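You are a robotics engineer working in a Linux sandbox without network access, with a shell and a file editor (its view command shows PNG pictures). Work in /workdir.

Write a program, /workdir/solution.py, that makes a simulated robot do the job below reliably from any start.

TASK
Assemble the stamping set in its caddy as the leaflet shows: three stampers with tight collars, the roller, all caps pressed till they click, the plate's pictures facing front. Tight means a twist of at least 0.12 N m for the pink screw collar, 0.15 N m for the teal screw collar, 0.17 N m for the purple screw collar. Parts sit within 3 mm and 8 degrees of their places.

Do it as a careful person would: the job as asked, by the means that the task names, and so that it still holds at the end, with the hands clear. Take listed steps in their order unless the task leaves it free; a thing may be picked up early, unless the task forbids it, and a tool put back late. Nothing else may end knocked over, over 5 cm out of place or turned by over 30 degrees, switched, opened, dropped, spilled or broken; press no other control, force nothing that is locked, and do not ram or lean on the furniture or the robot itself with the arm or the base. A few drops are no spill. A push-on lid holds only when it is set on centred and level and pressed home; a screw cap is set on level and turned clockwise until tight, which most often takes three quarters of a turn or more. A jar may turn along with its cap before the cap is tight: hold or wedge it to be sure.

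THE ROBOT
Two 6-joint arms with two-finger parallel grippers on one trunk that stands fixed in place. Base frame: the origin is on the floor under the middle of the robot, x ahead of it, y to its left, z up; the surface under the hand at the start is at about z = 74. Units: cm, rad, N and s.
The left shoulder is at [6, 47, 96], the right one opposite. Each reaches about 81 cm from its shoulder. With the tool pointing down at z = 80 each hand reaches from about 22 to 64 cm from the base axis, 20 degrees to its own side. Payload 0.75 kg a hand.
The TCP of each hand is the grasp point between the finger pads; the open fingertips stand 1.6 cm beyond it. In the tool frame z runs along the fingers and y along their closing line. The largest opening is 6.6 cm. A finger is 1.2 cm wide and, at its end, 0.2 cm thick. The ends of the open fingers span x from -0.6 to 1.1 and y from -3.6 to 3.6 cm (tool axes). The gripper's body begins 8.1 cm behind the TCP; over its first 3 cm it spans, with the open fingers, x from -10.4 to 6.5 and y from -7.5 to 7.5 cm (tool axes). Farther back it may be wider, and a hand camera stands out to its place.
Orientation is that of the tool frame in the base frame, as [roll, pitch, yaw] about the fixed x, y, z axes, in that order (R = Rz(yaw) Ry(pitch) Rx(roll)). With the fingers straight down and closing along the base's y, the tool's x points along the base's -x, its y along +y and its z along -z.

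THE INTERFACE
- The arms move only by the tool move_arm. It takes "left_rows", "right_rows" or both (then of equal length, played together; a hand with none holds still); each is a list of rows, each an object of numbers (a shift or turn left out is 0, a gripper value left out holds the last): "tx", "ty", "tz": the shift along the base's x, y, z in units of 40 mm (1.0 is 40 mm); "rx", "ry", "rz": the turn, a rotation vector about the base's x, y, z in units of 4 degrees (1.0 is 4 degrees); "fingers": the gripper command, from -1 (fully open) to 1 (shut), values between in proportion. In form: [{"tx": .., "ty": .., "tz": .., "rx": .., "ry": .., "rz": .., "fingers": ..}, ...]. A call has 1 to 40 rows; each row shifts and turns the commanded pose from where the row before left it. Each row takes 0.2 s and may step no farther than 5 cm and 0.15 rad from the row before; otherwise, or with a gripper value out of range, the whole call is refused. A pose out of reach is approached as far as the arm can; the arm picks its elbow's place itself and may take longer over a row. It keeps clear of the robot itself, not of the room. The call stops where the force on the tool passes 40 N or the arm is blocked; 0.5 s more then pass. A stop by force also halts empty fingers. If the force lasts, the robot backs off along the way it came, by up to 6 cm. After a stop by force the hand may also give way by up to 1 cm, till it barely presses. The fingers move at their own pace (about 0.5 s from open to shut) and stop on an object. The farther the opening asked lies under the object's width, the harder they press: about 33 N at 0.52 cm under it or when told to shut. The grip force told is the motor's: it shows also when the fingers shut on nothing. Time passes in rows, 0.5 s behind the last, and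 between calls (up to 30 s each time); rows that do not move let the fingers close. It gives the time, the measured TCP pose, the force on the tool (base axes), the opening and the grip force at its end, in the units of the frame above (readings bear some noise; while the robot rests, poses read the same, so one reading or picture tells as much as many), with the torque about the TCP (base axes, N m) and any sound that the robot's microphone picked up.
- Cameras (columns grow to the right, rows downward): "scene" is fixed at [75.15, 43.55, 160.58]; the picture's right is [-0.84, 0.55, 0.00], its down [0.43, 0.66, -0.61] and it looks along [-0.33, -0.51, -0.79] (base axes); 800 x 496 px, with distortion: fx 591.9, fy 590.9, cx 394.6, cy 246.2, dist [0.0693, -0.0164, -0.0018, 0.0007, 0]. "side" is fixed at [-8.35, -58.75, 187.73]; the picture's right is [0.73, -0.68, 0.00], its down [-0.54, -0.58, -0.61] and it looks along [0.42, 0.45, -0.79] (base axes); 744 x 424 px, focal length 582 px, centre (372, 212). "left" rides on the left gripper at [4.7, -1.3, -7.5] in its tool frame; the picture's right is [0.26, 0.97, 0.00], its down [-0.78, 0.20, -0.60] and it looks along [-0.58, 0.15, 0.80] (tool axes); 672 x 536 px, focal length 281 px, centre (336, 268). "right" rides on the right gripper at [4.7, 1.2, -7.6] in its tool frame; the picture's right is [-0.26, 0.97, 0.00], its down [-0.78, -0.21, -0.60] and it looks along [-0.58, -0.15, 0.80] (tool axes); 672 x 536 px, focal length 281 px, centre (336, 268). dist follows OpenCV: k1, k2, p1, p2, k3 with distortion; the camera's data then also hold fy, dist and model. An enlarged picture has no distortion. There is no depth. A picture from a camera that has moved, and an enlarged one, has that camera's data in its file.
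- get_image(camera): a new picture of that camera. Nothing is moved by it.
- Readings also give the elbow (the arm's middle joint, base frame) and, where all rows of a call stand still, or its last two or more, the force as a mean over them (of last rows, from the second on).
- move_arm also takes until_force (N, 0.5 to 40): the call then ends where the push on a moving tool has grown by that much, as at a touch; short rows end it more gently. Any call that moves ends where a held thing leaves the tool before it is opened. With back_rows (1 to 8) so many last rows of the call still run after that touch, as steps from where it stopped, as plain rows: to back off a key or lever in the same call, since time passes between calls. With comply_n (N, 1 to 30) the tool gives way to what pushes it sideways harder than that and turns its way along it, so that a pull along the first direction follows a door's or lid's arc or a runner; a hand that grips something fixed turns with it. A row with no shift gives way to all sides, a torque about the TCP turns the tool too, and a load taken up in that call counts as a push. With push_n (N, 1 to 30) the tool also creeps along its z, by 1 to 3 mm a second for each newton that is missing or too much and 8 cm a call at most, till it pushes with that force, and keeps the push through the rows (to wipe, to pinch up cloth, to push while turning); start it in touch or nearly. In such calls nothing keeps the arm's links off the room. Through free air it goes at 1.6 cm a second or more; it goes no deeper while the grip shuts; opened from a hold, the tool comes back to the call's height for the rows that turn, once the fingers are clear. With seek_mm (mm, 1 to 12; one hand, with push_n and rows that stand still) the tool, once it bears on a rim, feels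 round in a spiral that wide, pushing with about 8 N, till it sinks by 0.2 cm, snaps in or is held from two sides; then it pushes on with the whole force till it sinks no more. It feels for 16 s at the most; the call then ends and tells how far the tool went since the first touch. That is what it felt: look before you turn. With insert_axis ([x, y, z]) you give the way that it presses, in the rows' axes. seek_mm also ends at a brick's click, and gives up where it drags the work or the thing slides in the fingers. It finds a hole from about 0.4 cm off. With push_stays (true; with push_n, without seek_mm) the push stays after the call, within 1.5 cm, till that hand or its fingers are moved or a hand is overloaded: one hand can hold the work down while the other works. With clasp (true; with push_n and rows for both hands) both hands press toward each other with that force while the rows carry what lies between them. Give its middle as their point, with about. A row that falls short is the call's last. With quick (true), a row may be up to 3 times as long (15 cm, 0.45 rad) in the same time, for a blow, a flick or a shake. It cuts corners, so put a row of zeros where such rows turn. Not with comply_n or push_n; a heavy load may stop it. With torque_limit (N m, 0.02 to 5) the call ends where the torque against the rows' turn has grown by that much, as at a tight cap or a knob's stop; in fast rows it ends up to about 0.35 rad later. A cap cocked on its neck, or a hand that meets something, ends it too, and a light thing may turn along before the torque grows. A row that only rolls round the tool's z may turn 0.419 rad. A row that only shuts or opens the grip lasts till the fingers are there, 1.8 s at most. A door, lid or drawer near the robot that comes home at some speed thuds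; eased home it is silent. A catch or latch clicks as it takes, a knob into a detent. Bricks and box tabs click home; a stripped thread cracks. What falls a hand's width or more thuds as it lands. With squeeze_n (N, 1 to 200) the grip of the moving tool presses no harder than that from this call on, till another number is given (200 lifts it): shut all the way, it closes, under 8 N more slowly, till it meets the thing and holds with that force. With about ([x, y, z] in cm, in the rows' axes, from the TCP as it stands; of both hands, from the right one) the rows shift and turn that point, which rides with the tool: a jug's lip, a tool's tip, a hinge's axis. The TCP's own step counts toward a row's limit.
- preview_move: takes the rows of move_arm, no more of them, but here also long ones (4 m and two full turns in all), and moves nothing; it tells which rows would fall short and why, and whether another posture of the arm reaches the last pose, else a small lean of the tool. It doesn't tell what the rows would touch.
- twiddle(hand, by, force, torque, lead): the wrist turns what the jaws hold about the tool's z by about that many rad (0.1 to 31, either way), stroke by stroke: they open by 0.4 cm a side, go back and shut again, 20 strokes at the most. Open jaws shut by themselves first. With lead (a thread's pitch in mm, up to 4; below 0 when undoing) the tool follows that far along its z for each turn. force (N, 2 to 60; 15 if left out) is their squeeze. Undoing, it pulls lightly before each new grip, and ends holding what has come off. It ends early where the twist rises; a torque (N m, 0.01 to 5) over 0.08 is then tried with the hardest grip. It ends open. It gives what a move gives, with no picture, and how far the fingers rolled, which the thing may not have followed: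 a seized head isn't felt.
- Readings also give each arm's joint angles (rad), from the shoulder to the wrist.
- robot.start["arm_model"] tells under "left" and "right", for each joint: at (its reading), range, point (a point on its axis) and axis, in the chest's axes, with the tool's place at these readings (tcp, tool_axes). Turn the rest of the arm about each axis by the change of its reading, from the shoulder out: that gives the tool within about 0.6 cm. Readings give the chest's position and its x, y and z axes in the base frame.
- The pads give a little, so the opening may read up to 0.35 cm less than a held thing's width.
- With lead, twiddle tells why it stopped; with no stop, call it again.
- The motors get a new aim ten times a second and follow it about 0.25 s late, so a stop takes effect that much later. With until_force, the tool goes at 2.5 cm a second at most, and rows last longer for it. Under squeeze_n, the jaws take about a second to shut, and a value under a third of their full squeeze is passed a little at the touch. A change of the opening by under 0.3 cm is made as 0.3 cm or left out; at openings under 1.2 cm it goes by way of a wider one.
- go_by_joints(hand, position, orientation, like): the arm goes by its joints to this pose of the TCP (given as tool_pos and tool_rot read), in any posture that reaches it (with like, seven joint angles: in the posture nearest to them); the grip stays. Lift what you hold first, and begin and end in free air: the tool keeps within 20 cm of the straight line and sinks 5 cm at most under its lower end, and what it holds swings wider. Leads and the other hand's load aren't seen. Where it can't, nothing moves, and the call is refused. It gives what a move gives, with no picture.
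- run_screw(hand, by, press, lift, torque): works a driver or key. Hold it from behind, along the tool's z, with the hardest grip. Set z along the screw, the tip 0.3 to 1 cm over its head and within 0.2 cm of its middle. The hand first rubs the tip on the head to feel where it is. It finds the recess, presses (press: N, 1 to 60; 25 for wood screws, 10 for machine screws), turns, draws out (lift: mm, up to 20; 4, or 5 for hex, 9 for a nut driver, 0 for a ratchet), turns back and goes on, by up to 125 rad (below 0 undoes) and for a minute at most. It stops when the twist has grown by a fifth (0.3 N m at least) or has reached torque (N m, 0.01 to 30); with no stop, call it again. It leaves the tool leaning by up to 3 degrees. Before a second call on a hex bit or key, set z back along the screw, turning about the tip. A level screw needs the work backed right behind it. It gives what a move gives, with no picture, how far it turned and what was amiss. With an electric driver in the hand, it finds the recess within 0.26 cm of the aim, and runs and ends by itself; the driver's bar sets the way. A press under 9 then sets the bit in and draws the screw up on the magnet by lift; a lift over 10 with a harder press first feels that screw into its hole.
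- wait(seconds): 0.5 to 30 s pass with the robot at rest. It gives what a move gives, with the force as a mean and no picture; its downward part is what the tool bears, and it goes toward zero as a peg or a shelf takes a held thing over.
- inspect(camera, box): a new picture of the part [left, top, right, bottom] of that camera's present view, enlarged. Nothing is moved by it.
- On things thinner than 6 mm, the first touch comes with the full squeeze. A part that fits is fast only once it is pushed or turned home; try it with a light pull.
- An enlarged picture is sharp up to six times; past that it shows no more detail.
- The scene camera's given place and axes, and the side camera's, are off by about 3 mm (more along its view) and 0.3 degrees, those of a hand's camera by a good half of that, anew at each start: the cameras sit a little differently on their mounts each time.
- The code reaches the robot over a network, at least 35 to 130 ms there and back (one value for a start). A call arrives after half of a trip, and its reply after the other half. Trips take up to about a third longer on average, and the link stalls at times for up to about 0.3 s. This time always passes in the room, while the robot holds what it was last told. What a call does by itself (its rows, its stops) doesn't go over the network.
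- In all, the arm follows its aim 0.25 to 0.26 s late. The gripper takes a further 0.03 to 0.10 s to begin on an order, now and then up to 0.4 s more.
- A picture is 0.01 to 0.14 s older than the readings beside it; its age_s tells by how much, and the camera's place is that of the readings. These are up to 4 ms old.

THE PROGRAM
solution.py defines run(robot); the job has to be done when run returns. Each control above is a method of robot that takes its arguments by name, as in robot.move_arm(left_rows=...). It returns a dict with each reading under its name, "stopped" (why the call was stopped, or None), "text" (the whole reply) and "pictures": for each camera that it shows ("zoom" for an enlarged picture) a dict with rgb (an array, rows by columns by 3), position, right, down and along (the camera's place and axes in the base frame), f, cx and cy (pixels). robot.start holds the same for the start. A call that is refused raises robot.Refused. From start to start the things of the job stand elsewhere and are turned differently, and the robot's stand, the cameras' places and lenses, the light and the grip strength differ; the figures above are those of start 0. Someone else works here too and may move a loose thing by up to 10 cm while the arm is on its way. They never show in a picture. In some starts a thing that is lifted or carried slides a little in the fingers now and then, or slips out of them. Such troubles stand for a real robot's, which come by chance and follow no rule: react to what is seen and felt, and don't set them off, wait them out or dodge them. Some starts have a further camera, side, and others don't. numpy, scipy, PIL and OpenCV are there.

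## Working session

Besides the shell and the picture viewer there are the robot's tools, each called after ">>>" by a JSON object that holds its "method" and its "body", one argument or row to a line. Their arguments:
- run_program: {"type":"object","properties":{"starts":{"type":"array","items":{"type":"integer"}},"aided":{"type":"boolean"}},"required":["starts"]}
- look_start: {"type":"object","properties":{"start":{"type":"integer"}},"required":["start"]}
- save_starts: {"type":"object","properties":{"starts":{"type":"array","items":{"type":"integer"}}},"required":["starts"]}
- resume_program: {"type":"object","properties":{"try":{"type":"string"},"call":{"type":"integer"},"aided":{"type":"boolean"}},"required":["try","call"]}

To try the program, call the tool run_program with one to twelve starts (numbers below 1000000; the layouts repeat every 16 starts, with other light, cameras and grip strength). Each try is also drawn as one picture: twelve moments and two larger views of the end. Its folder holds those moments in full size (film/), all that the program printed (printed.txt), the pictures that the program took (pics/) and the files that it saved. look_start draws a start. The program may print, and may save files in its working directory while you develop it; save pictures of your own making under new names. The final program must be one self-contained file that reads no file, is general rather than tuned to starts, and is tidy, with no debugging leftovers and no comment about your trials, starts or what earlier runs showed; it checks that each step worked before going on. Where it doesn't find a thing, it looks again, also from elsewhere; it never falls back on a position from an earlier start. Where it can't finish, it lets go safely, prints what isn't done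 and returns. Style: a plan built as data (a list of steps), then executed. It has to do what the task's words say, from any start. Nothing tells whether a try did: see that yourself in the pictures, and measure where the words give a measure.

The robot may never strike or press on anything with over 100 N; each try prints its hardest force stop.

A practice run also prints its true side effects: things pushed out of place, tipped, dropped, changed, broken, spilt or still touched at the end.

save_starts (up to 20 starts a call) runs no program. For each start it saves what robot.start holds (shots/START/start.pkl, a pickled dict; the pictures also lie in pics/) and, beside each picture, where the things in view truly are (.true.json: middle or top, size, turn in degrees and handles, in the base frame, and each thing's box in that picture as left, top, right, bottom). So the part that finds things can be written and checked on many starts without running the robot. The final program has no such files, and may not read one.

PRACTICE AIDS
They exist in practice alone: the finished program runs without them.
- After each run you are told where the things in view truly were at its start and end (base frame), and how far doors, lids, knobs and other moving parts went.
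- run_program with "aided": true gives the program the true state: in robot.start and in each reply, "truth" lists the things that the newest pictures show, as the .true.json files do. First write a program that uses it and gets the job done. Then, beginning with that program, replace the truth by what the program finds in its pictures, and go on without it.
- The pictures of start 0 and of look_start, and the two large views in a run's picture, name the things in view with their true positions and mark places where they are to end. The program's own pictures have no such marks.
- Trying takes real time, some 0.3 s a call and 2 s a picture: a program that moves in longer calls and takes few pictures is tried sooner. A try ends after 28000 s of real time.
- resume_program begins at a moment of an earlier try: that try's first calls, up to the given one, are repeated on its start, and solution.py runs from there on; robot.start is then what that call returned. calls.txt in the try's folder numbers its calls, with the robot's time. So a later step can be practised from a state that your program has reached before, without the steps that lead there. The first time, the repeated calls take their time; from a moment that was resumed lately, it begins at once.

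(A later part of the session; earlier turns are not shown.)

```bash
cd /workdir && sed -n 330,600p src/70_work.py
```

```text
                self.drag(part, grasp, *dragging)
                continue
            origin = route.origin()
            part.tried_grasps.append(grasp.tool)
            self.pick(part, grasp, origin)
            part.expect_at(self.seat_of(step))
            with self.listening(part):
                self.deliver(route, step, grasp, origin)
            if part.placed:
                return self.count_as_placed(step) if part.shape.kind == 'plate' else self.check_seated(grasp.hand, step)
        raise Trouble(f'the {part.name} could not be brought to its place')

    def clicked(self, since):
        return any('snap' in sound for sound in self.link.sounds[since:])

    @contextmanager
    def listening(self, part):
        """Counts a cap as fast if it clicks meanwhile, whatever else happens."""
        heard = len(self.link.sounds)
        try:
            yield
        finally:
            if part.shape.kind == 'cap' and self.clicked(heard):
                self.fast.add(part)

    def count_as_placed(self, step):
        part = self.scene.parts[step.part]
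        part.pose, part.placed = make_pose(self.seat_of(step)[:3, 3], set_upright(part.pose)), True

    def inspect(self, step):
        """Takes a view of a seat from the front."""
        top = self.seat_of(step)[:3, 3] + SHAPES[step.part].height * Z
        hand, tool = choose_press(self.scene, self.hands, top + 2 * Z, self.stack(top), facing=1.5)
        self.travel(hand, lookout(tool, 3.0))
        hand.set_fingers(FULL_OPENING)
        return self.look(hand)

    def measure_seated(self, view, step):
        """Measures a part that should stand in its seat; tells whether it shows there."""
        part = self.scene.parts[step.part]
        self.count_as_placed(step)
        sighting = self.finder.fit_berthed(view, part, part.pose)
        if sighting.support > 0.45:
            part.pose = sighting.pose
        return max(sighting.score, sighting.support) >= LEAST_SCORE

    def check_seated(self, hand, step):
        """Looks whether a part stands in its seat and, if it does not seem to, once more from the front."""
        part = self.scene.parts[step.part]
        self.count_as_placed(step)
        hand.glide(hand.pose_at(hand.intent) @ shift(-1.0 * Z))
        if not (self.measure_seated(self.look(hand), step) and self.sits(step)):
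            self.count_as_placed(step)
            if not self.measure_seated(self.inspect(step), step):
                raise Trouble(f'the {part.name} does not show in its place')
            if not self.sits(step):
                self.undo(part)
                raise Trouble(f'the {part.name} does not sit right')
        self.count_as_placed(step)

    def turn_about(self, hand, start, axis, angles):
        """Turns the hand clockwise from its start pose about the vertical through the axis, following the thread."""
        screwing = shift(axis - THREAD_PITCH * angles[:, None] / (2 * np.pi) * Z) @ turn(Z, -angles) @ shift(-axis)
        hand.follow(hand.joints_for(screwing @ start), 2.0, 0.1, push=2)

    def start_thread(self, hand, collar):
        """Gives a collar that has just been set on its first turn, as far as the hand has room."""
        self.turned[collar] = min(self.room_to_turn(hand, collar.pose), rad(45))
        self.turn_about(hand, hand.pose, collar.pose[:3, 3], np.linspace(0, self.turned[collar], 10)[1:])

    @staticmethod
    def resistance(hand):
        """The twist, in N m, that works against a clockwise turn."""
        return -hand.reading('moment') @ hand.pose[:3, 2]

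    def stroke(self, hand, collar, axis, sweep, target):
        """Turns a gripped collar by up to the sweep, the slower the nearer the thread's end; tells whether it is tight."""
        start, angle, firm = hand.pose, 0.0, 0.0
        while angle < sweep - 0.01:
            turns = self.turned[collar] / (2 * np.pi)
            step = min(rad(3 if firm else 45 if turns < 2.2 else 15 if turns < 2.8 else 7.5), sweep - angle)
            self.turn_about(hand, start, axis, np.linspace(angle, angle + step, 7)[1:])
            angle, self.turned[collar] = angle + step, self.turned[collar] + step
            resistance = self.resistance(hand)
            if resistance > target + (0.0 if firm else 0.15):
                return True
            firm = firm + step if resistance > 0.11 else 0.0
            if firm > rad(35) and resistance > 0.7 * target:
                return True
        return False

    def tighten(self, step):
        collar = self.scene.parts[step.part]
        if collar in self.fast:
            return
        self.turned.setdefault(collar, 0.0)
        grip, stack = Grip(0.7, 2 * collar.shape.radius), self.stack(collar.middle)
        axis = self.seat_of(step)[:3, 3]
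        hand, first, sweep = choose_stroke(self.scene, self.hands, axis + (grip.height + 0.2) * Z, opening_for(grip), stack)
        self.travel(hand, lookout(first, 4.5))
        hand.set_fingers(opening_for(grip))
        self.look(hand)
        hand.land(shift(2.5 * Z) @ first, tolerance=0.12, tries=2)
        centring = self.stray(self.look(hand), collar, axis[2])
        axis, first = axis + centring, shift(centring - 0.2 * Z) @ first
        for count in itertools.count():
            left = max(THREAD_LENGTH - THREAD_PITCH * self.turned[collar] / (2 * np.pi), 0)
            tool = shift(left * Z) @ first
            if count:
                back = shift(axis) @ turn(Z, np.linspace(-sweep, 0, 13)[1:]) @ shift(-axis) @ tool
                hand.follow(hand.joints_for(back))
            else:
                hand.glide(tool, 0.6)
            hand.restate()
            clockwise = np.r_[np.cross(-Z, tool[:3, 3] - axis), -Z] * rad(5)
            hand.land(tool, tolerance=0.15, tries=2, onward=clockwise)
            hand.set_fingers(0.0)
            self.check_grip(hand, grip)
            self.caddy_touched = True
            tight = self.stroke(hand, collar, axis, sweep, 2 * step.twist + 0.05)
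            hand.relax()
            hand.set_fingers(opening_for(grip))
            collar.pose = make_pose(axis + left * Z, collar.pose[:3, :3])
            if tight:
                self.fast.add(collar)
                break
            if self.turned[collar] > 5 * 2 * np.pi:
                raise Trouble(f'the {collar.name} does not come tight')
        hand.rise(3.0)
        self.check_seated(hand, step)

    def push_down(self, spot, point, forces, facing=0.0):
        """Pushes on a spot with this point of the shut fingers, harder and harder; gives the hand."""
        hand, tool = choose_press(self.scene, self.hands, spot, self.stack(spot), point, facing)
        heard = len(self.link.sounds)
        self.travel(hand, lookout(tool, 4.0))
        hand.set_fingers(0.0)
        self.look(hand)
        hand.land(shift(0.6 * Z) @ tool, point, tolerance=0.1, tries=3)
        self.caddy_touched = True
        hand.glide(shift(-0.15 * Z) @ tool, 0.3)
        with suppress(Stopped):
            for force in forces:
                if not self.clicked(heard) and norm(hand.reading('contact_force')) < 34:
                    hand.follow([hand.intent], 0.5, push=force)
        hand.follow([hand.intent], 0.8)
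        hand.rise(2.5)
        hand.set_fingers(FULL_OPENING)
        return hand

    def press(self, step):
        """Presses a cap till it clicks; one that has clicked as it was set on is pressed home all the same."""
        cap = self.scene.parts[step.part]
        top = apply(cap.pose, cap.shape.height * Z[None])[0]
        with self.listening(cap):
            hand = self.push_down(top, FINGERTIP, PRESSING_FORCES)
        if cap not in self.fast:
            self.undo(cap)
            self.misfits.add(cap)
            raise Trouble(f'the {cap.name} did not click')
        self.check_seated(hand, step)

    def push_home(self, step):
        """Measures the plate from near and far; while it is wedged in its slot, pushes its higher corner down."""
        plate, ends = self.scene.parts[step.part], np.array([-Y, Y])
        for force in (4, 6, 9, 12, None):
            views, seat = sum(self.overview(), []) + [self.inspect(step)], self.seat_of(step)
            sighting = self.finder.fit_wedged(views, plate, seat)
            plate.pose = sighting.pose
            heights = apply(plate.pose, 3 * ends)[:, 2] - seat[2, 3]
            if sighting.score < LEAST_SCORE or angle_between(plate.pose[:3, 2], Z) > rad(18):
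                break
            if heights.max() < 0.3:
                return self.count_as_placed(step)
            if force:
                self.push_down(apply(plate.pose, 2.2 * ends + plate.shape.height * Z)[heights.argmax()], FINGER_END, [force], 0.5)
        self.undo(plate)
        raise Trouble('the plate does not go home')

    def undo(self, part):
        """Counts a part as loose again, and the steps with it and those that build on it as open."""
        first, part.tumbled = next(step for step in PLAN if step.part == part.name), True
        for step in PLAN[PLAN.index(first):]:
            if step.unit == first.unit:
                self.done.discard(step)
                self.scene.parts[step.part].placed = False

    def back_off(self):
        """Opens the fingers and takes the hands clear."""
        for hand in self.hands:
            if hand.parked:
                continue
            if hand.part:
                hand.part.pose, hand.part.tumbled = hand.pose @ hand.hold, True
                hand.part = None
            hand.relax()
            hand.set_fingers(min(hand.opening + FINGER_ROOM, FULL_OPENING))
            hand.rise(5.0)
            self.park(hand)

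    def review(self):
        """Finds the loose parts anew. A placed part that does not show counts as loose only if it is found elsewhere."""
        groups, missing = self.overview(), {}
        for name in dict.fromkeys(step.unit for step in PLAN):
            parts = [self.scene.parts[step.part] for step in PLAN if step.unit == name and step.action == 'put']
            for part in reversed([part for part in parts if part.placed]):
                if self.finder.judge(sum(groups, []), part) > 0.3:
                    break
                missing[part], part.placed = part.pose, False
                part.expect_at(part.pose)
        self.survey(groups)
        strays = [part for part, pose in missing.items() if part.score > FAIR_SCORE and not part.shape.alike(pose, part.pose)]
        for part, pose in missing.items():
            if part not in strays:
                part.pose, part.placed = pose, True
        for part in strays:
            self.undo(part)

    def next_step(self):
        """The open step to take now: one that has failed waits for the others, and parts far away are fetched first."""
        def urgency(step):
            part = self.scene.parts[step.part]
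            far = part.pose is not None and min(norm(part.middle - hand.model.shoulder) for hand in self.hands) > FAR_AWAY
            return step.stage, self.tries[step], step.action == 'put', not far

        firsts = {}
        for step in PLAN:
            if step not in self.done:
                firsts.setdefault(step.unit, step)
        return min((step for step in firsts.values() if self.tries[step] < MOST_TRIES), key=urgency, default=None)

    def assemble(self):
        self.prepare()
        while step := self.next_step():
            self.tries[step] += 1
            try:
                getattr(self, step.action)(step)
                self.done.add(step)
                if self.next_step():
                    continue
            except SETBACKS as trouble:
                print(f'{step}: {trouble}')
            for recovery in (self.back_off, self.review):
                insist(recovery)


def insist(action):
    """Tries an action up to three times."""
    for _ in range(2):
        try:
            return action()
        except SETBACKS as trouble:
            print(trouble)
    return action()


def run(robot):
    assembler = Assembler(robot)
    try:
        assembler.assemble()
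    except SETBACKS as trouble:
        print(f'giving up: {trouble}')
    for step in PLAN:
        if step not in assembler.done:
            print(f'not done: {step}')
```

```bash
cd /workdir && cat src/60_rig.py
```

```text
# ---------------------------------------------------------------- moving about and looking

# Views for a hand: the pad's place in the caddy's frame, and the tool's tilt, roll and swing in degrees.
# They are given for the left hand and mirrored for the right.
CALIBRATION_VIEWS = (((-12, 10, 20), 10, 0, 0), ((-6, 6, 14), 25, -40, 10), ((-8, 12, 13), 10, 50, 0),
                     ((-2, 2, 13), 35, 0, -20), ((-8, 16, 13), 0, -80, 0), ((-10, 0, 13), 20, 40, 0))
SEARCH_VIEWS = (((-8, 22, 24), 15, -30, 0), ((2, 24, 22), 35, 0, 0), ((-4, 34, 18), 10, 0, 0),
                ((-16, 24, 22), 0, 60, 0), ((-16, 2, 24), 10, 0, 0), ((0, 4, 18), 30, 0, 0))
# A hand parks this far from its shoulder and this high, swung inward by one of these angles.
PARKING_REACH, PARKING_HEIGHT, PARKING_ANGLES = 27.5, 104.0, (71, 20, 0)
TABLE_SPOTS = np.array(list(itertools.product(range(26, 70, 2), range(-44, 36, 2), [TABLE_HEIGHT + 2])))
FIXED_CAMERA_DOUBT, CALIBRATION_DOUBT = np.diag([0.4] * 3 + [0.006] * 3), np.diag([0.6] * 3 + [0.025] * 3)


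class Rig:
    """The two hands and the cameras in the scene."""

    def __init__(self, robot):
        self.link = Link(robot)
        self.hands = [Hand(self.link, name) for name in ('left', 'right')]
        self.fixed_cameras = [name for name in ('scene', 'side') if name in robot.start['pictures']]
        self.scene, self.finder, self.fixed_poses, self.gains = None, None, {}, {}
        self.caddy_touched = False

    def prepare(self):
        """Finds the caddy, calibrates both arms on it and finds the parts."""
        caddy = self.search_caddy()
        self.scene = Scene(caddy)
        self.finder = Finder(self.scene)
        views = self.tour(CALIBRATION_VIEWS)
        if not all(hand.model.calibrated for hand in self.hands):
            views += self.tour(SEARCH_VIEWS + CALIBRATION_VIEWS)
        self.scene.leaflet = find_leaflet(views, caddy)
        self.survey(self.overview() + [views])

    def parking_poses(self, hand):
        """The poses in which a hand may park, first those that hide least of the table from the fixed cameras."""
        def hidden(pose):
            shares = []
            for picture in (self.link.robot.start['pictures'][camera] for camera in self.fixed_cameras):
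                view = View(picture, camera_of(picture))
                for hull in hand.hulls(hand.joints_for(pose)):
                    view.hide(hull, 1)
                shares.append(view.sample(1 - view.clear, view.project(TABLE_SPOTS)).mean())
            return round(10 * (shares[0] + sum(shares)))

        foot = np.r_[hand.model.shoulder[:2], PARKING_HEIGHT]
        azimuths = -hand.left * rad(PARKING_ANGLES)
        return sorted(shift(foot + PARKING_REACH * compass(azimuths)) @ tool_frame(azimuths, 0.0), key=hidden)

    def search_caddy(self):
        """Parks the hands so that a fixed camera sees the caddy, and gives its pose."""
        for hand in self.hands:
            hand.anchor()
            hand.set_fingers(FULL_OPENING)
        for poses in zip(*map(self.parking_poses, self.hands)):
            for hand, pose in zip(self.hands, poses):
                hand.follow([hand.joints_for(pose)])
                hand.parking, hand.parked = pose, True
            for camera in self.fixed_cameras:
                caddy = find_caddy(self.fixed_view(camera))
                if caddy is not None:
                    return caddy
        raise Trouble('the caddy is not to be seen')

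    def travel(self, hand, goal):
        """Goes by the joints to a pose, rising on the way as little as keeps the hand and its load clear."""
        for other in self.hands:
            if other is not hand:
                self.park(other)
        self.swing(hand, goal)

    def park(self, hand):
        if not hand.parked:
            self.swing(hand, hand.parking)
            hand.parked = True

    def swing(self, hand, goal):
        points, wanted = gripper_points(hand.opening), 4.5
        if hand.part:
            points, wanted = np.r_[points, apply(hand.hold, hand.part.shape.points[::3])], 2.0
        hand.fix, hand.trim = np.eye(4), 0.3 * hand.trim
        ends = np.array([hand.intent, hand.joints_for(goal)])
        for lift in np.arange(0, 0.5, 0.03):
            high = lifted(ends, lift)
            swept = apply(hand.model.tool(np.linspace(*high, 30)), points)
            if min(self.scene.to_obstacles(swept, [hand.part], wanted).min(), self.scene.over_ground(swept).min()) >= wanted:
                break
        for corner, speed in ((high[0], 2.0), (high[1], 3.0), (ends[1], 2.0)):
            if np.abs(corner - hand.intent).max() > 0.002:
                hand.follow([corner], speed)
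        hand.restate()

    def hide_arms(self, view, hands, margin):
        for hand in hands:
            for hull in hand.hulls(hand.q):
                view.hide(hull, margin)

    def balance(self, camera, view, may_learn=False):
        """Takes a camera's colour cast out of its view; the cast is learned from the caddy."""
        if may_learn and self.gains.get(camera) is None:
            self.gains[camera] = white_balance(view, self.scene.caddy)
        if self.gains.get(camera) is not None:
            view.balance(self.gains[camera])

    def fixed_view(self, camera):
        picture = self.link.picture(camera)
        view = View(picture, self.fixed_poses.get(camera, upright_pose(camera_of(picture))))
        self.hide_arms(view, self.hands, 1)
        return view

    def tiles(self, camera):
        """Enlarged views of the board and the table round it."""
        whole, tiles = self.fixed_view(camera), []
        if camera in self.fixed_poses:
            self.follow_caddy(whole, 0.02 * FIXED_CAMERA_DOUBT, 1.5)
            self.caddy_touched = False
        elif self.register(whole, FIXED_CAMERA_DOUBT, untouched=True, least=0.5):
            self.fixed_poses[camera] = whole.pose
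        self.balance(camera, whole, may_learn=True)
        for x, y in itertools.product((-17, 8), (-29, 0, 29)):
            pixels = whole.project(apply(self.scene.board, np.array([x, y, 0]) + BOX_CORNERS * [15, 18, 3.2]))
            low, high = np.maximum(pixels.min(0), 0), np.minimum(pixels.max(0), whole.clear.shape[::-1])
            if (high - low).min() > 20:
                tiles.append(View(self.link.picture(camera, np.r_[low, high]), whole.pose))
                self.hide_arms(tiles[-1], self.hands, 3)
                self.balance(camera, tiles[-1])
        return tiles

    def free_of_parts(self, view):
        mask = view.clear.copy()
        self.scene.cover(view, self.scene.standing(), 0.25, mask)
        for box in (PLATE_HOLDER, HANDLE_BLOCK):
            self.scene.cover_box(view, self.scene.fixture(box), 0.2, mask)
        return mask

    def register(self, view, doubt, untouched=False, least=LEAST_SUPPORT):
        """Corrects a view's pose, off by the doubt's twists, by the caddy; gives the fit if it holds."""
        mask = self.free_of_parts(view)
        fit = fit_caddy(view, self.scene.caddy, doubt, mask, untouched)
        if self.caddy_touched and fit.count > 45:
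            if fit.support < 0.8 and self.follow_caddy(view, doubt, 0.5):
                fit = fit_caddy(view, self.scene.caddy, doubt, mask)
            self.caddy_touched = fit.support < SURE_SUPPORT
        if fit.count > 45 and fit.support < SURE_SUPPORT:
            freer = fit_caddy(view, fit.pose, CALIBRATION_DOUBT / 2, mask, untouched)
            fit = freer if freer.support > max(fit.support + 0.1, SURE_SUPPORT) and freer.count > 45 else fit
        if fit.count < 25 or fit.support < least:
            return None
        view.pose, view.registered = self.scene.caddy @ inv(fit.pose) @ view.pose, True
        return fit

    def register_freely(self, view, covariance):
        """Registers a view for calibration, with a wide doubt and over again, lest it take on an earlier view's error."""
        expected, doubt = view.pose, np.linalg.cholesky(covariance + CALIBRATION_DOUBT ** 2)
        for least in (LEAST_SUPPORT, LEAST_SUPPORT, SURE_SUPPORT):
            fit = self.register(view, doubt, True, least)
        if not fit:
            view.pose, view.registered = expected, False
        return fit

    def follow_caddy(self, view, doubt, reach):
        """Looks whether the caddy has slid, by about this reach."""
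        freedom = np.c_[doubt, sliding_freedom(view, self.scene.caddy, reach)]
        fit = fit_caddy(view, self.scene.caddy, freedom, self.free_of_parts(view))
        slid = fit.count > 45 and fit.support > SURE_SUPPORT and norm(twist_to(fit.pose, self.scene.caddy) * [1, 1, 0, 0, 0, 12]) > 0.25
        if slid:
            self.scene.slide_caddy(fit.pose)
        return slid

    def look(self, hand):
        """A view from a hand's camera; where it shows the caddy, it also tells where the hand truly is."""
        picture, q = self.link.picture(hand.name), hand.q
        pose, covariance = hand.model.predict(q)
        view = View(picture, pose)
        for side in (-1, 1):
            view.hide(apply(hand.model.tool(q), finger_corners(hand.opening, side)), 6)
        self.hide_arms(view, [other for other in self.hands if other is not hand], 3)
        if hand.part:
            hand.part.pose = hand.model.tool(q) @ hand.hold
        if self.scene.standing():
            fit = self.register(view, np.linalg.cholesky(covariance))
        else:
            fit = self.register_freely(view, covariance)
        if fit:
            hand.model.learn(q, view.pose, fit.information)
            hand.fix = view.pose @ inv(hand.model.predict(q)[0])
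        else:
            view.pose = hand.fix @ pose
        self.balance(hand.name, view, may_learn=view.registered)
        if hand.part:
            hand.part.pose = hand.pose @ hand.hold
        return view

    def tour(self, stations):
        views = []
        for hand in self.hands:
            for place, tilt, roll, swing in stations:
                spot = apply(self.scene.board, np.array([place]) * [1, hand.left, 1])[0]
                azimuth = heading(spot - hand.model.shoulder) + rad(swing) * hand.left
                pose = shift(spot) @ tool_frame(azimuth, rad(tilt), rad(roll) * hand.left) @ shift(-PAD)
                if within_limits(hand.model.solve(pose)):
                    self.travel(hand, pose)
                    known, view = len(hand.model.sightings), self.look(hand)
                    if hand.model.calibrated or len(hand.model.sightings) > known:
                        views.append(view)
        return views

    def overview(self):
        """The enlarged views of each fixed camera, with both hands out of the way."""
        for hand in self.hands:
            self.park(hand)
        return [self.tiles(camera) for camera in self.fixed_cameras]

    def survey(self, groups):
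        """Checks that the loose parts are where they were, and searches for those that are not."""
        loose = [part for part in self.scene.parts.values() if not part.placed]
        for part in loose:
            if part.pose is not None:
                part.score = self.finder.confirm(sum(groups, []), part, part.pose).score
        self.finder.search(groups, loose)
        if any(part.pose is None or part.score < LEAST_SCORE + 0.08 for part in loose):
            self.finder.search([self.tour(SEARCH_VIEWS), *groups], loose)
        for part in loose:
            if part.pose is None and part.berths:
                part.pose = part.berths[-1]

    def locate(self, hand, part):
        """Measures a loose part from close by; if it has been moved, looks for it round there."""
        view, was = self.look(hand), part.middle
        sighting = self.finder.identify(view, part, was, 2.0, thorough=True)
        unchanged = self.finder.fit_resting(view, part, part.pose, 1.0)
        surely = part.score > 0.85 and part.shape.colour != 'pale'
        trust = 0.05 if part.tumbled else 0.35 if part.pose[2, 2] > 0.9 or surely else 0.15
        if unchanged.score + trust * max(part.score - 0.4, 0) > sighting.score:
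            sighting = unchanged
        if sighting.score < FAIR_SCORE:
            part.pose = None
            elsewhere = [self.finder.identify(view, part, seed, 1.5 + 0.35 * part.shape.height, thorough=True)
                         for seed in self.finder.seeds(view, part.shape.colour) if norm(seed - was) < 14]
            sighting = max([sighting] + [s for s in elsewhere if s.score > FAIR_SCORE], key=lambda s: s.score)
        if sighting.score < LEAST_SCORE:
            raise Trouble(f'the {part.name} is not where it was')
        part.pose, part.score = sighting.pose, max(sighting.score, part.score * (sighting is unchanged))

    def measure_held(self, hand, view, grounded=False):
        """Measures how a part sits in the fingers; it may have slid, or nodded about the line between the pads."""
        part, tool = hand.part, hand.pose
        axis, closing, pad = part.pose[:3, 2], tool[:3, 1], apply(tool, PAD[None])[0]
        crop = self.finder.close_window(view, part, part.pose)
        spin = 0.0 if part.shape.kind != 'barrel' else 0.12 if grounded else 0.03
        askew = (0.04 if grounded else 0.012) + 0.3 * abs(axis @ closing)

        def nodded(angle):
            return shift(pad) @ turn(closing, angle) @ shift(-pad) @ part.pose

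        def fit(starts, shifts, nod, reach):
            turns = np.c_[closing * nod, axis * spin, np.cross(axis, closing) * askew]
            freedom = np.block([[shifts, np.zeros((3, 3))], [np.zeros((3, 3)), turns]])
            return max((self.finder.refine(crop, part, start, freedom, reach, pad) for start in starts), key=lambda s: s.score)

        sliding = tool[:3, :3] * [0.3, 0.1, 0.3]
        if grounded:
            sighting = fit([part.pose], np.diag([0.2, 0.2, 0.06]), 0.05, 0.45)
        else:
            sighting = fit([part.pose], tool[:3, :3] * 0.05, 0.07 if part.shape.kind == 'plate' else 0.025, 0.25)
        if spin and (grounded or hand.bumped):
            spun = fit(sighting.pose @ turn(Z, rad(np.array([-15, 15, 30]))), tool[:3, :3] * 0.1, 0.04, 0.3)
            sighting = spun if spun.score > sighting.score + 0.08 else sighting
        if grounded or sighting.score < hand.hold_score - 0.03:
            free = grounded or hand.bumped
            starts = nodded([0.0, -0.25, 0.25] if free and part.shape.kind != 'plate' else [0.0])
            slid = fit(starts, sliding, 0.12 if free else 0.05, 0.6)
            sighting = slid if slid.score > sighting.score + (0.05 if hand.bumped else 0.09) else sighting
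        if not grounded and sighting.score < hand.hold_score - 0.15:
            falling = unit(closing * closing[2] - Z)
            starts = [shift(drop * falling) @ pose for drop in np.arange(0, 2.1, 0.4) for pose in nodded(np.arange(-4, 5) * 0.15)]
            unlike = self.finder.unlike(crop, part)
            slid = fit(sorted(starts, key=lambda pose: -overlap(crop, part.shape, pose, unlike))[:5], sliding, 0.08, 0.45)
            deceptive = part.shape.colour == 'pale' and not hand.bumped
            sighting = slid if slid.score > sighting.score + (0.25 if deceptive else 0.14) else sighting
        if sighting.score > 0.3:
            part.pose, hand.hold = sighting.pose, inv(tool) @ sighting.pose
        if grounded:
            hand.first_hold, hand.hold_score = hand.hold, 0.0
        hand.hold_score = max(sighting.score, hand.hold_score)
        hand.hold_in_doubt = sighting.score < 0.45 * hand.hold_score and sighting.support < 0.45
        return sighting
```

```bash
cd /workdir && ls dev runs | head -150 | tr '\n' ' '; echo; ls runs/055* | head; cat build.py
```

```text
dev: an1.py an2.py an3.py an4.py an5.py an6.py an7.py an8.py an9.py base.py c1.py c2.py cad.py cal1.py cal2.py cal3.py capstat.py cf.py cg.py ch.py ci.py cj.py ck.py cl.py cp.py dv.py e1.py eb.py ed.py ex.py exp.py exp_body.py exp_tail.py far.py gm.py hd.py hj.py hs.py hue.py ins.py jd.py je.py jf.py lg.py lg1.py lib.py lv.py m1.py m10.py m2.py m3.py m4.py m5.py m6.py m7.py m8.py m9.py mh.py ox.py pc.py pf.py pk.py pl.py pl2.py pl3.py pl4.py pm.py pn.py po.py pq.py pr.py prof.py ps.py pv.py pz.py rec.py rig.py rl.py rw.py sg.py shp.py shp2.py sk.py slides.py sn.py st.py sv.py sv2.py sve.py t1.py t2.py t3.py t4.py t5.py t6.py t7.py t8.py tmp_v.py tz.py u1.py u2.py u3.py u4.py u5.py u6.py ud.py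 unused.py util.py v1.py v2.py w1.py w2.py w3.py w4.py w5.py wd.py wh.py ws.py x1.py x2.py  runs: 002_start0 003_start0 004_start0 005_start0 006_start1 007_start10 007_start11 007_start15 007_start6 008_start1 009_start1 010_start1 011_start1 012_start1 013_start4 014_start1 015_start1 016_start1 017_start1 018_start1 019_start1 020_start16 020_start21 020_start25 020_start26 020_start28 020_start31 
runs/055_start2006:
calls.txt
film
film.png
log.txt
looks.pkl
pics
printed.txt
solution.py
state0_414.pkl
import glob,sys
parts=[open(f).read() for f in sorted(glob.glob('/workdir/src/[0-9]*.py'))]
body=''.join(parts).rstrip()+'\n'
open('/workdir/dev/lib.py','w').write(body)
if len(sys.argv)>1:
    extra='' if sys.argv[1]=='final' else '\n\nCFG=dict(%s)\n'%(sys.argv[2] if len(sys.argv)>2 else '')+open(f'/workdir/dev/{sys.argv[1]}.py').read()
    open('/workdir/solution.py','w').write(body+extra)
```

```bash
cd /workdir && cat src/45_scene.py src/50_hand.py
```

```text
# ---------------------------------------------------------------- the scene

# Fixtures in the caddy's frame: middle and half sizes.
BOARD_TOP = -CADDY_HEIGHT
CADDY_BOX = (np.array([0, 0, BOARD_TOP / 2]), np.r_[CADDY_HALF, CADDY_HEIGHT / 2])
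BOARD_BOX = (np.r_[BOARD_MIDDLE, BOARD_TOP - BOARD_HEIGHT / 2], np.r_[BOARD_HALF, BOARD_HEIGHT / 2])
PLATE_HOLDER = (np.array([-16.1, -9.5, BOARD_TOP + 0.7]), np.array([1.2, 4.0, 0.7]))
HANDLE_BLOCK = (np.array([5.5, -27.5, BOARD_TOP + 1.0]), np.array([1.8, 1.8, 1.0]))
ROBOT_BENCH = (shift([0, 0, 60]), np.array([20.5, 100, 23.5]))
BOX_CORNERS = np.array(list(itertools.product((-1, 1), repeat=3)))


def outside_distance(excess):
    return norm(np.maximum(excess, 0), axis=-1) + np.minimum(excess.max(-1), 0)


def box_distance(pose, half, points):
    return outside_distance(np.abs((points - pose[:3, 3]) @ pose[:3, :3]) - half)


def shape_distance(shape, pose, points):
    if shape.kind == 'plate':
        return box_distance(pose @ shift(shape.middle), np.abs(shape.points - shape.middle).max(0), points)
    local = (points - pose[:3, 3]) @ pose[:3, :3]
    out, up = norm(local[..., :2], axis=-1), local[..., 2]
    return np.min([outside_distance(np.stack([out - radius, np.maximum(low - up, up - high)], -1))
                   for low, high, radius in shape.spans], 0)


@dataclass(eq=False)
class Part:
    """A part, where it was last seen (None if lost) and how surely, and whether it is in its place.

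    Its berths are the poses, off the ground or in a holder, in which it may be expected.
    One that has tumbled is as likely to lie any way up.
    """
    name: str
    shape: Shape
    pose: np.ndarray = None
    score: float = 0.0
    placed: bool = False
    tumbled: bool = False
    berths: list = field(default_factory=list)
    tried_grasps: list = field(default_factory=list)

    @property
    def middle(self):
        return self.shape.middle_at(self.pose)

    def expect_at(self, pose):
        self.berths = [berth for berth in self.berths if not self.shape.alike(berth, pose)] + [pose]


class Scene:
    """The caddy, the board (in the frame that the caddy had at first), the leaflet and the parts."""

    def __init__(self, caddy):
        self.caddy, self.board, self.leaflet = caddy, caddy, None
        self.parts = {name: Part(name, shape) for name, shape in SHAPES.items()}
        self.parts['plate'].berths.append(caddy @ shift(np.r_[PLATE_HOLDER[0][:2], BOARD_TOP]))

    def fixture(self, box):
        return (self.caddy if box is CADDY_BOX else self.board) @ shift(box[0]), box[1]

    def slide_caddy(self, pose):
        """Takes note that the caddy has slid, with what stands in it."""
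        moved = make_pose(np.r_[pose[:2, 3], self.caddy[2, 3]], set_upright(pose))
        for part in self.standing():
            if part.placed:
                part.pose = moved @ inv(self.caddy) @ part.pose
        self.caddy = moved

    def standing(self, but=()):
        return [part for part in self.parts.values() if part.pose is not None and part not in but]

    def inset(self, box, point):
        """How far a point lies inside a fixture, seen from above."""
        pose, half = self.fixture(box)
        return (half - np.abs((point - pose[:3, 3]) @ pose[:3, :3]))[..., :2].min(-1)

    def ground(self, point):
        """The spot under a point on the caddy, the board or the table."""
        drop = (0.0 if self.inset(CADDY_BOX, point) > 0 else CADDY_HEIGHT if self.inset(BOARD_BOX, point) > 0
                else CADDY_HEIGHT + BOARD_HEIGHT)
        return np.r_[point[:2], self.caddy[2, 3] - drop]

    def to_holders(self, point):
        return min(box_distance(*self.fixture(box), point) for box in (PLATE_HOLDER, HANDLE_BLOCK))

    def leaflet_box(self):
        leaning = self.leaflet @ turn(Y, LEAFLET_LEAN) @ shift([0.5, 0, 15])
        return leaning, np.array([0.6, LEAFLET_HALF + 0.5, 15])

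    def over_ground(self, points, stack=()):
        """Distances to the table, the board, the caddy and the parts of this stack."""
        distances = [points[..., 2] - self.caddy[2, 3] + CADDY_HEIGHT + BOARD_HEIGHT]
        distances += [box_distance(*self.fixture(box), points) for box in (CADDY_BOX, BOARD_BOX)]
        return np.min(distances + [shape_distance(part.shape, part.pose, points) for part in stack], 0)

    def to_obstacles(self, points, but=(), far=3.0):
        """Distances, up to far, to everything that stands on the ground."""
        distances = np.full(points.shape[:-1], far)
        boxes = [self.fixture(PLATE_HOLDER), self.fixture(HANDLE_BLOCK), ROBOT_BENCH]
        for box in boxes + ([] if self.leaflet is None else [self.leaflet_box()]):
            distances = np.minimum(distances, box_distance(*box, points))
        for part in self.standing(but):
            near = ((points - part.middle) ** 2).sum(-1) < (part.shape.extent + far) ** 2
            distances[near] = np.minimum(distances[near], shape_distance(part.shape, part.pose, points[near]))
        return distances

    def cover(self, view, parts, margin, mask):
        for part in parts:
            for piece in part.shape.pieces:
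                view.hide(apply(part.pose, piece), margin * view.scale(part.middle) + 1, mask)

    def cover_box(self, view, box, margin, mask, value=0):
        pose, half = box
        view.hide(apply(pose, BOX_CORNERS * (half + margin)), 0, mask, value)

    def mark_zones(self, view):
        """Numbers the things that lie behind the parts in a view."""
        if self.leaflet is not None:
            self.cover_box(view, self.leaflet_box(), 0, view.zones, LEAFLET_ZONE)
        for zone, box in enumerate((BOARD_BOX, PLATE_HOLDER, HANDLE_BLOCK, CADDY_BOX), BOARD_ZONE):
            self.cover_box(view, self.fixture(box), 0, view.zones, zone)


# ---------------------------------------------------------------- a hand

FULL_OPENING, FULL_SQUEEZE = 6.6, 200
PAD = np.array([0.45, 0.0, 0.9])
FINGERTIP, FINGER_END = np.array([0.85, 0.0, 1.5]), np.array([0.45, 0.0, 1.5])
# Sections of a finger in the tool frame: z, x from and to, inner and outer face beyond half the opening.
FINGER = np.array([(1.5, -0.15, 1.05, 0.0, 0.25), (-5.5, -2.2, 3.1, 0.5, 2.7), (-8.1, -2.2, 3.1, 0.5, 2.7)])
# The rail, the two camera blocks and the wrist: opposite corners in the tool frame.
GRIPPER_BOXES = np.array([[(-2.2, -7.5, -11), (3.1, 7.5, -8)], [(4.2, -2.4, -10.2), (6.5, 2.4, -7.9)],
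                          [(-11.4, -2.5, -15), (-6, 2.5, -10.5)], [(-3.7, -3, -23), (2.5, 3, -11)]])
JOINT_STIFFNESS = np.array([150.0, 330.0, 220.0, 40.0, 85.0, 12.0])
ROW_KEYS, ROW_UNITS = ('tx', 'ty', 'tz', 'rx', 'ry', 'rz'), np.r_[[4.0] * 3, [rad(4.0)] * 3]


def finger_corners(opening, side):
    return np.array([(x, side * (opening / 2 + y), z) for z, *sizes in FINGER for x in sizes[:2] for y in sizes[2:]])


def finger_points(opening, sections=(1.5, 0.7, -0.3, -1.5, -3.0, -5.5, -8.1), across=3):
    """Points all over both fingers, in the tool frame."""
    points = []
    for z in sections:
        _, back, front, inner, outer = (np.interp(-z, -FINGER[:, 0], column) for column in FINGER.T)
        points += [(x, side * (opening / 2 + y), z)
                   for x in np.linspace(back, front, across) for y in (inner, outer) for side in (-1, 1)]
    return np.array(points)


def box_points(low, high):
    """Points on the faces of a box."""
    grid = np.array(list(itertools.product(*(np.linspace(a, b, int((b - a) / 3.1) + 2) for a, b in zip(low, high)))))
    return grid[(np.isclose(grid, low) | np.isclose(grid, high)).any(1)]


GRIPPER_BODY = np.concatenate([box_points(*box) for box in GRIPPER_BOXES])


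def gripper_points(opening):
    return np.r_[finger_points(opening), GRIPPER_BODY]


def sticking(q):
    """Middle and half width of the band, from a joint's aim, in which friction lets it come to rest."""
    weight = gravity_torque(q)
    middle = np.array([0, 3.5, 8, 0, -1, 1]) + np.array([0, 1.84, 0, 13, 10, 0]) * weight
    half = np.array([3, 4.5, 7.5, 3, 4, 3]) + np.array([0, 1.06, 0, 0, 0, 0]) * np.abs(weight)
    return middle / 1000, half / 1000


class Link:
    """The robot, its latest readings and the sounds heard so far."""

    def __init__(self, robot):
        self.robot, self.reading, self.sounds = robot, robot.start, []

    def call(self, control, **arguments):
        try:
            reply = getattr(self.robot, control)(**arguments)
        except self.robot.Refused as refusal:
            raise Trouble(f'{control} was refused: {refusal}') from refusal
        if 'left_tool_pos' in reply:
            self.reading = reply
        self.sounds += [line for line in reply.get('text', '').splitlines() if line.startswith('heard')]
        return reply

    def picture(self, camera, box=None):
        if box is None:
            return self.call('get_image', camera=camera)['pictures'][camera]
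        return self.call('inspect', camera=camera, box=[int(round(v)) for v in box])['pictures']['zoom']


class Hand:
    """Moves one arm. Poses are true ones: the arm model stands between them and the readings.

    The intent is where the joints are meant to be. The aim, which the robot is told, lies beyond it
    by their sag, by their friction (side says which way each last ran) and by the trim that landing finds.
    """

    def __init__(self, link, name):
        self.link, self.name, self.left = link, name, 1 if name == 'left' else -1
        start = link.reading
        shoulder = np.add(start['arm_model'][name]['point'][1], start['chest position'])
        picture = start['pictures'][name] if name in start['pictures'] else link.picture(name)
        self.model = ArmModel(shoulder, inv(self.read_pose) @ upright_pose(camera_of(picture)))
        self.intent = self.aim = self.q
        self.side, self.trim, self.fix = np.zeros(6), np.zeros(6), np.eye(4)
        self.part, self.hold, self.first_hold = None, None, None
        self.hold_score, self.hold_in_doubt, self.bumped = 0.0, False, False
        self.parking, self.parked = None, False

    def reading(self, key):
        return np.array(self.link.reading[f'{self.name}_{key}'], float)

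    @property
    def read_pose(self):
        return make_pose(self.reading('tool_pos'), Rotation.from_euler('xyz', self.reading('tool_rot')).as_matrix())

    @property
    def q(self):
        return self.model.joints_as_read(self.read_pose)

    @property
    def pose(self):
        return self.pose_at(self.q)

    @property
    def opening(self):
        return float(self.reading('width'))

    @property
    def slide(self):
        """How far the held part has slid between the pads since it was taken up."""
        return norm(apply(inv(self.hold), PAD[None]) - apply(inv(self.first_hold), PAD[None]))

    def pose_at(self, q):
        return self.fix @ self.model.tool(q)

    def solve(self, pose):
        return self.model.solve(inv(self.fix) @ pose)

    def hulls(self, q):
        """Corners of convex bodies that enclose the gripper and the arm at these joint angles."""
        elbow, wrist, _ = chain(q)
        joints = self.model.shoulder + np.array([np.zeros(3), elbow, wrist])
        links = [np.r_[a + 5.5 * BOX_CORNERS, b + 5.5 * BOX_CORNERS] for a, b in zip(joints, joints[1:])]
        boxes = [box.mean(0) + BOX_CORNERS * (box[1] - box[0] + 2) / 2 for box in GRIPPER_BOXES]
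        fingers = [finger_corners(self.opening, side) for side in (-1, 1)]
        return links + [apply(self.pose_at(q), body) for body in boxes + fingers]

    def send(self, aims, opening=None, **options):
        """Sends one row for each aim; after a stop the arm is left where it is."""
        for first in range(0, len(aims), 40):
            batch = chain(np.array([self.aim, *aims[first:first + 40]]))[2]
            rows = [dict(zip(ROW_KEYS, map(float, step))) for step in twist_to(batch[:-1], batch[1:]) / ROW_UNITS]
            if opening is not None:
                rows[0]['fingers'] = float(np.clip(1 - 2 * opening / FULL_OPENING, -1, 1))
            stopped = self.link.call('move_arm', **{self.name + '_rows': rows}, **options)['stopped']
            self.aim = aims[first:first + 40][-1]
            if stopped:
                self.anchor()
                raise Stopped(stopped)

    def restate(self):
        """Tells the robot the aim anew, since rows tell only steps and their errors add up."""
        pose = self.model.as_read(self.aim)
        try:
            self.link.call('go_by_joints', hand=self.name, position=pose[:3, 3].tolist(),
                           orientation=Rotation.from_matrix(pose[:3, :3]).as_euler('xyz').tolist(),
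                           like=self.reading('joint angles').tolist())
        except Trouble:
            return False
        return True

    def anchor(self):
        """Holds the arm where it is."""
        self.intent, self.side = self.q, np.zeros(6)
        self.aim = self.intent - sticking(self.intent)[0]
        if not self.restate():
            self.aim = self.q

    def aims_along(self, path, push):
        """Aims that take the joints along a path while the tool pushes down with this force."""
        corners = np.array([self.intent, *path])
        fine = np.concatenate([np.linspace(a, b, int(np.abs(b - a).max() / 0.01) + 3)[1:]
                               for a, b in zip(corners, corners[1:])])
        sides = []
        for step in np.diff(fine, axis=0, prepend=corners[:1]):
            self.side = np.clip(self.side + step / 0.003, -1, 1)
            sides.append(self.side)
        self.intent = fine[-1]
        middle, half = sticking(fine)
        aims = fine - middle + np.array(sides) * half - self.trim
        return aims - np.array([jacobian(q)[2] for q in fine]) * push / 100 / JOINT_STIFFNESS if push else aims

    def rows_along(self, path, speed, spin=0.13, push=0.0):
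        """The aims of rows that follow a path by at most speed cm and spin rad each."""
        aims = np.r_[self.aim[None], self.aims_along(path, push)]
        steps = twist_to(chain(aims[:-1])[2], chain(aims[1:])[2])
        effort = np.max([norm(steps[:, :3], axis=1) / speed, norm(steps[:, 3:], axis=1) / spin,
                         np.abs(np.diff(aims, axis=0)).max(1) / 0.2], 0)
        run = np.r_[0, np.cumsum(effort + 1e-9)]
        places = np.linspace(0, run[-1], int(np.ceil(run[-1])) + 1)[1:]
        return list(np.array([np.interp(places, run, angles) for angles in aims.T]).T)

    def follow(self, path, speed=3.0, spin=0.13, push=0.0):
        aims = self.rows_along(path, speed, spin, push)
        self.parked = False
        self.send(aims + aims[-1:])

    def joints_for(self, pose):
        """Joint angles for a pose, or poses; at a joint's limit the pads keep their place and the tool turns instead."""
        def miss(angles):
            return twist_to(self.pose_at(angles) @ shift(PAD), pose @ shift(PAD)) * [1, 1, 1, 4, 4, 4]

        if pose.ndim > 2:
            return np.array([self.joints_for(each) for each in pose])
        exact = self.solve(pose)
        q = np.clip(exact, *JOINT_STOPS)
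        return q if (q == exact).all() else least_squares(miss, q, bounds=JOINT_STOPS, ftol=1e-4, max_nfev=30).x

    def glide(self, goal, speed=1.2, push=0.0):
        """Goes straight to a pose."""
        start = self.pose_at(self.intent)
        twist = twist_to(start, goal)
        count = int(max(norm(twist[:3]) / 0.7, norm(twist[3:]) / 0.08)) + 1
        self.follow(self.joints_for(nudge(start, np.linspace(0, 1, count + 1)[1:, None] * twist)), speed, 0.1, push)

    def rise(self, height):
        self.glide(shift(height * Z) @ self.pose_at(self.intent))

    def set_fingers(self, opening, squeeze=FULL_SQUEEZE):
        self.send([self.aim] * 2, opening, squeeze_n=squeeze)

    def relax(self):
        """Stops pushing and pulling."""
        self.intent, self.side = self.q, np.zeros(6)
        self.follow([self.intent], 0.8)

    def land(self, goal, point=PAD, tolerance=0.06, tries=4, onward=(0, 0, -1.2, 0, 0, 0)):
        """Comes to a pose in free air till this point of the tool is there.

        The joints stick, so each try backs off and comes in with every joint running as it will for the onward twist.
        """
        target = self.joints_for(goal)
        way = np.linalg.solve(jacobian(target), onward)
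        way *= min(1.0, 0.1 / np.abs(way).max())
        run_up = way + np.where(way < -1e-3, -1, 1) * np.maximum(0.012 - np.abs(way), 0)
        for attempt in range(tries):
            self.follow([target - run_up], 1.5, 0.1)
            self.follow([target - way / 2, target], 0.45, 0.03)
            error = (apply(self.pose, point[None]) - apply(goal, point[None]))[0]
            if norm(error[:2]) < tolerance and abs(error[2]) < 2.5 * tolerance:
                break
            if attempt < tries - 1:
                self.trim = np.clip(self.trim + (self.q - target) * (0.7 if attempt else 1.0), -0.03, 0.03)
```

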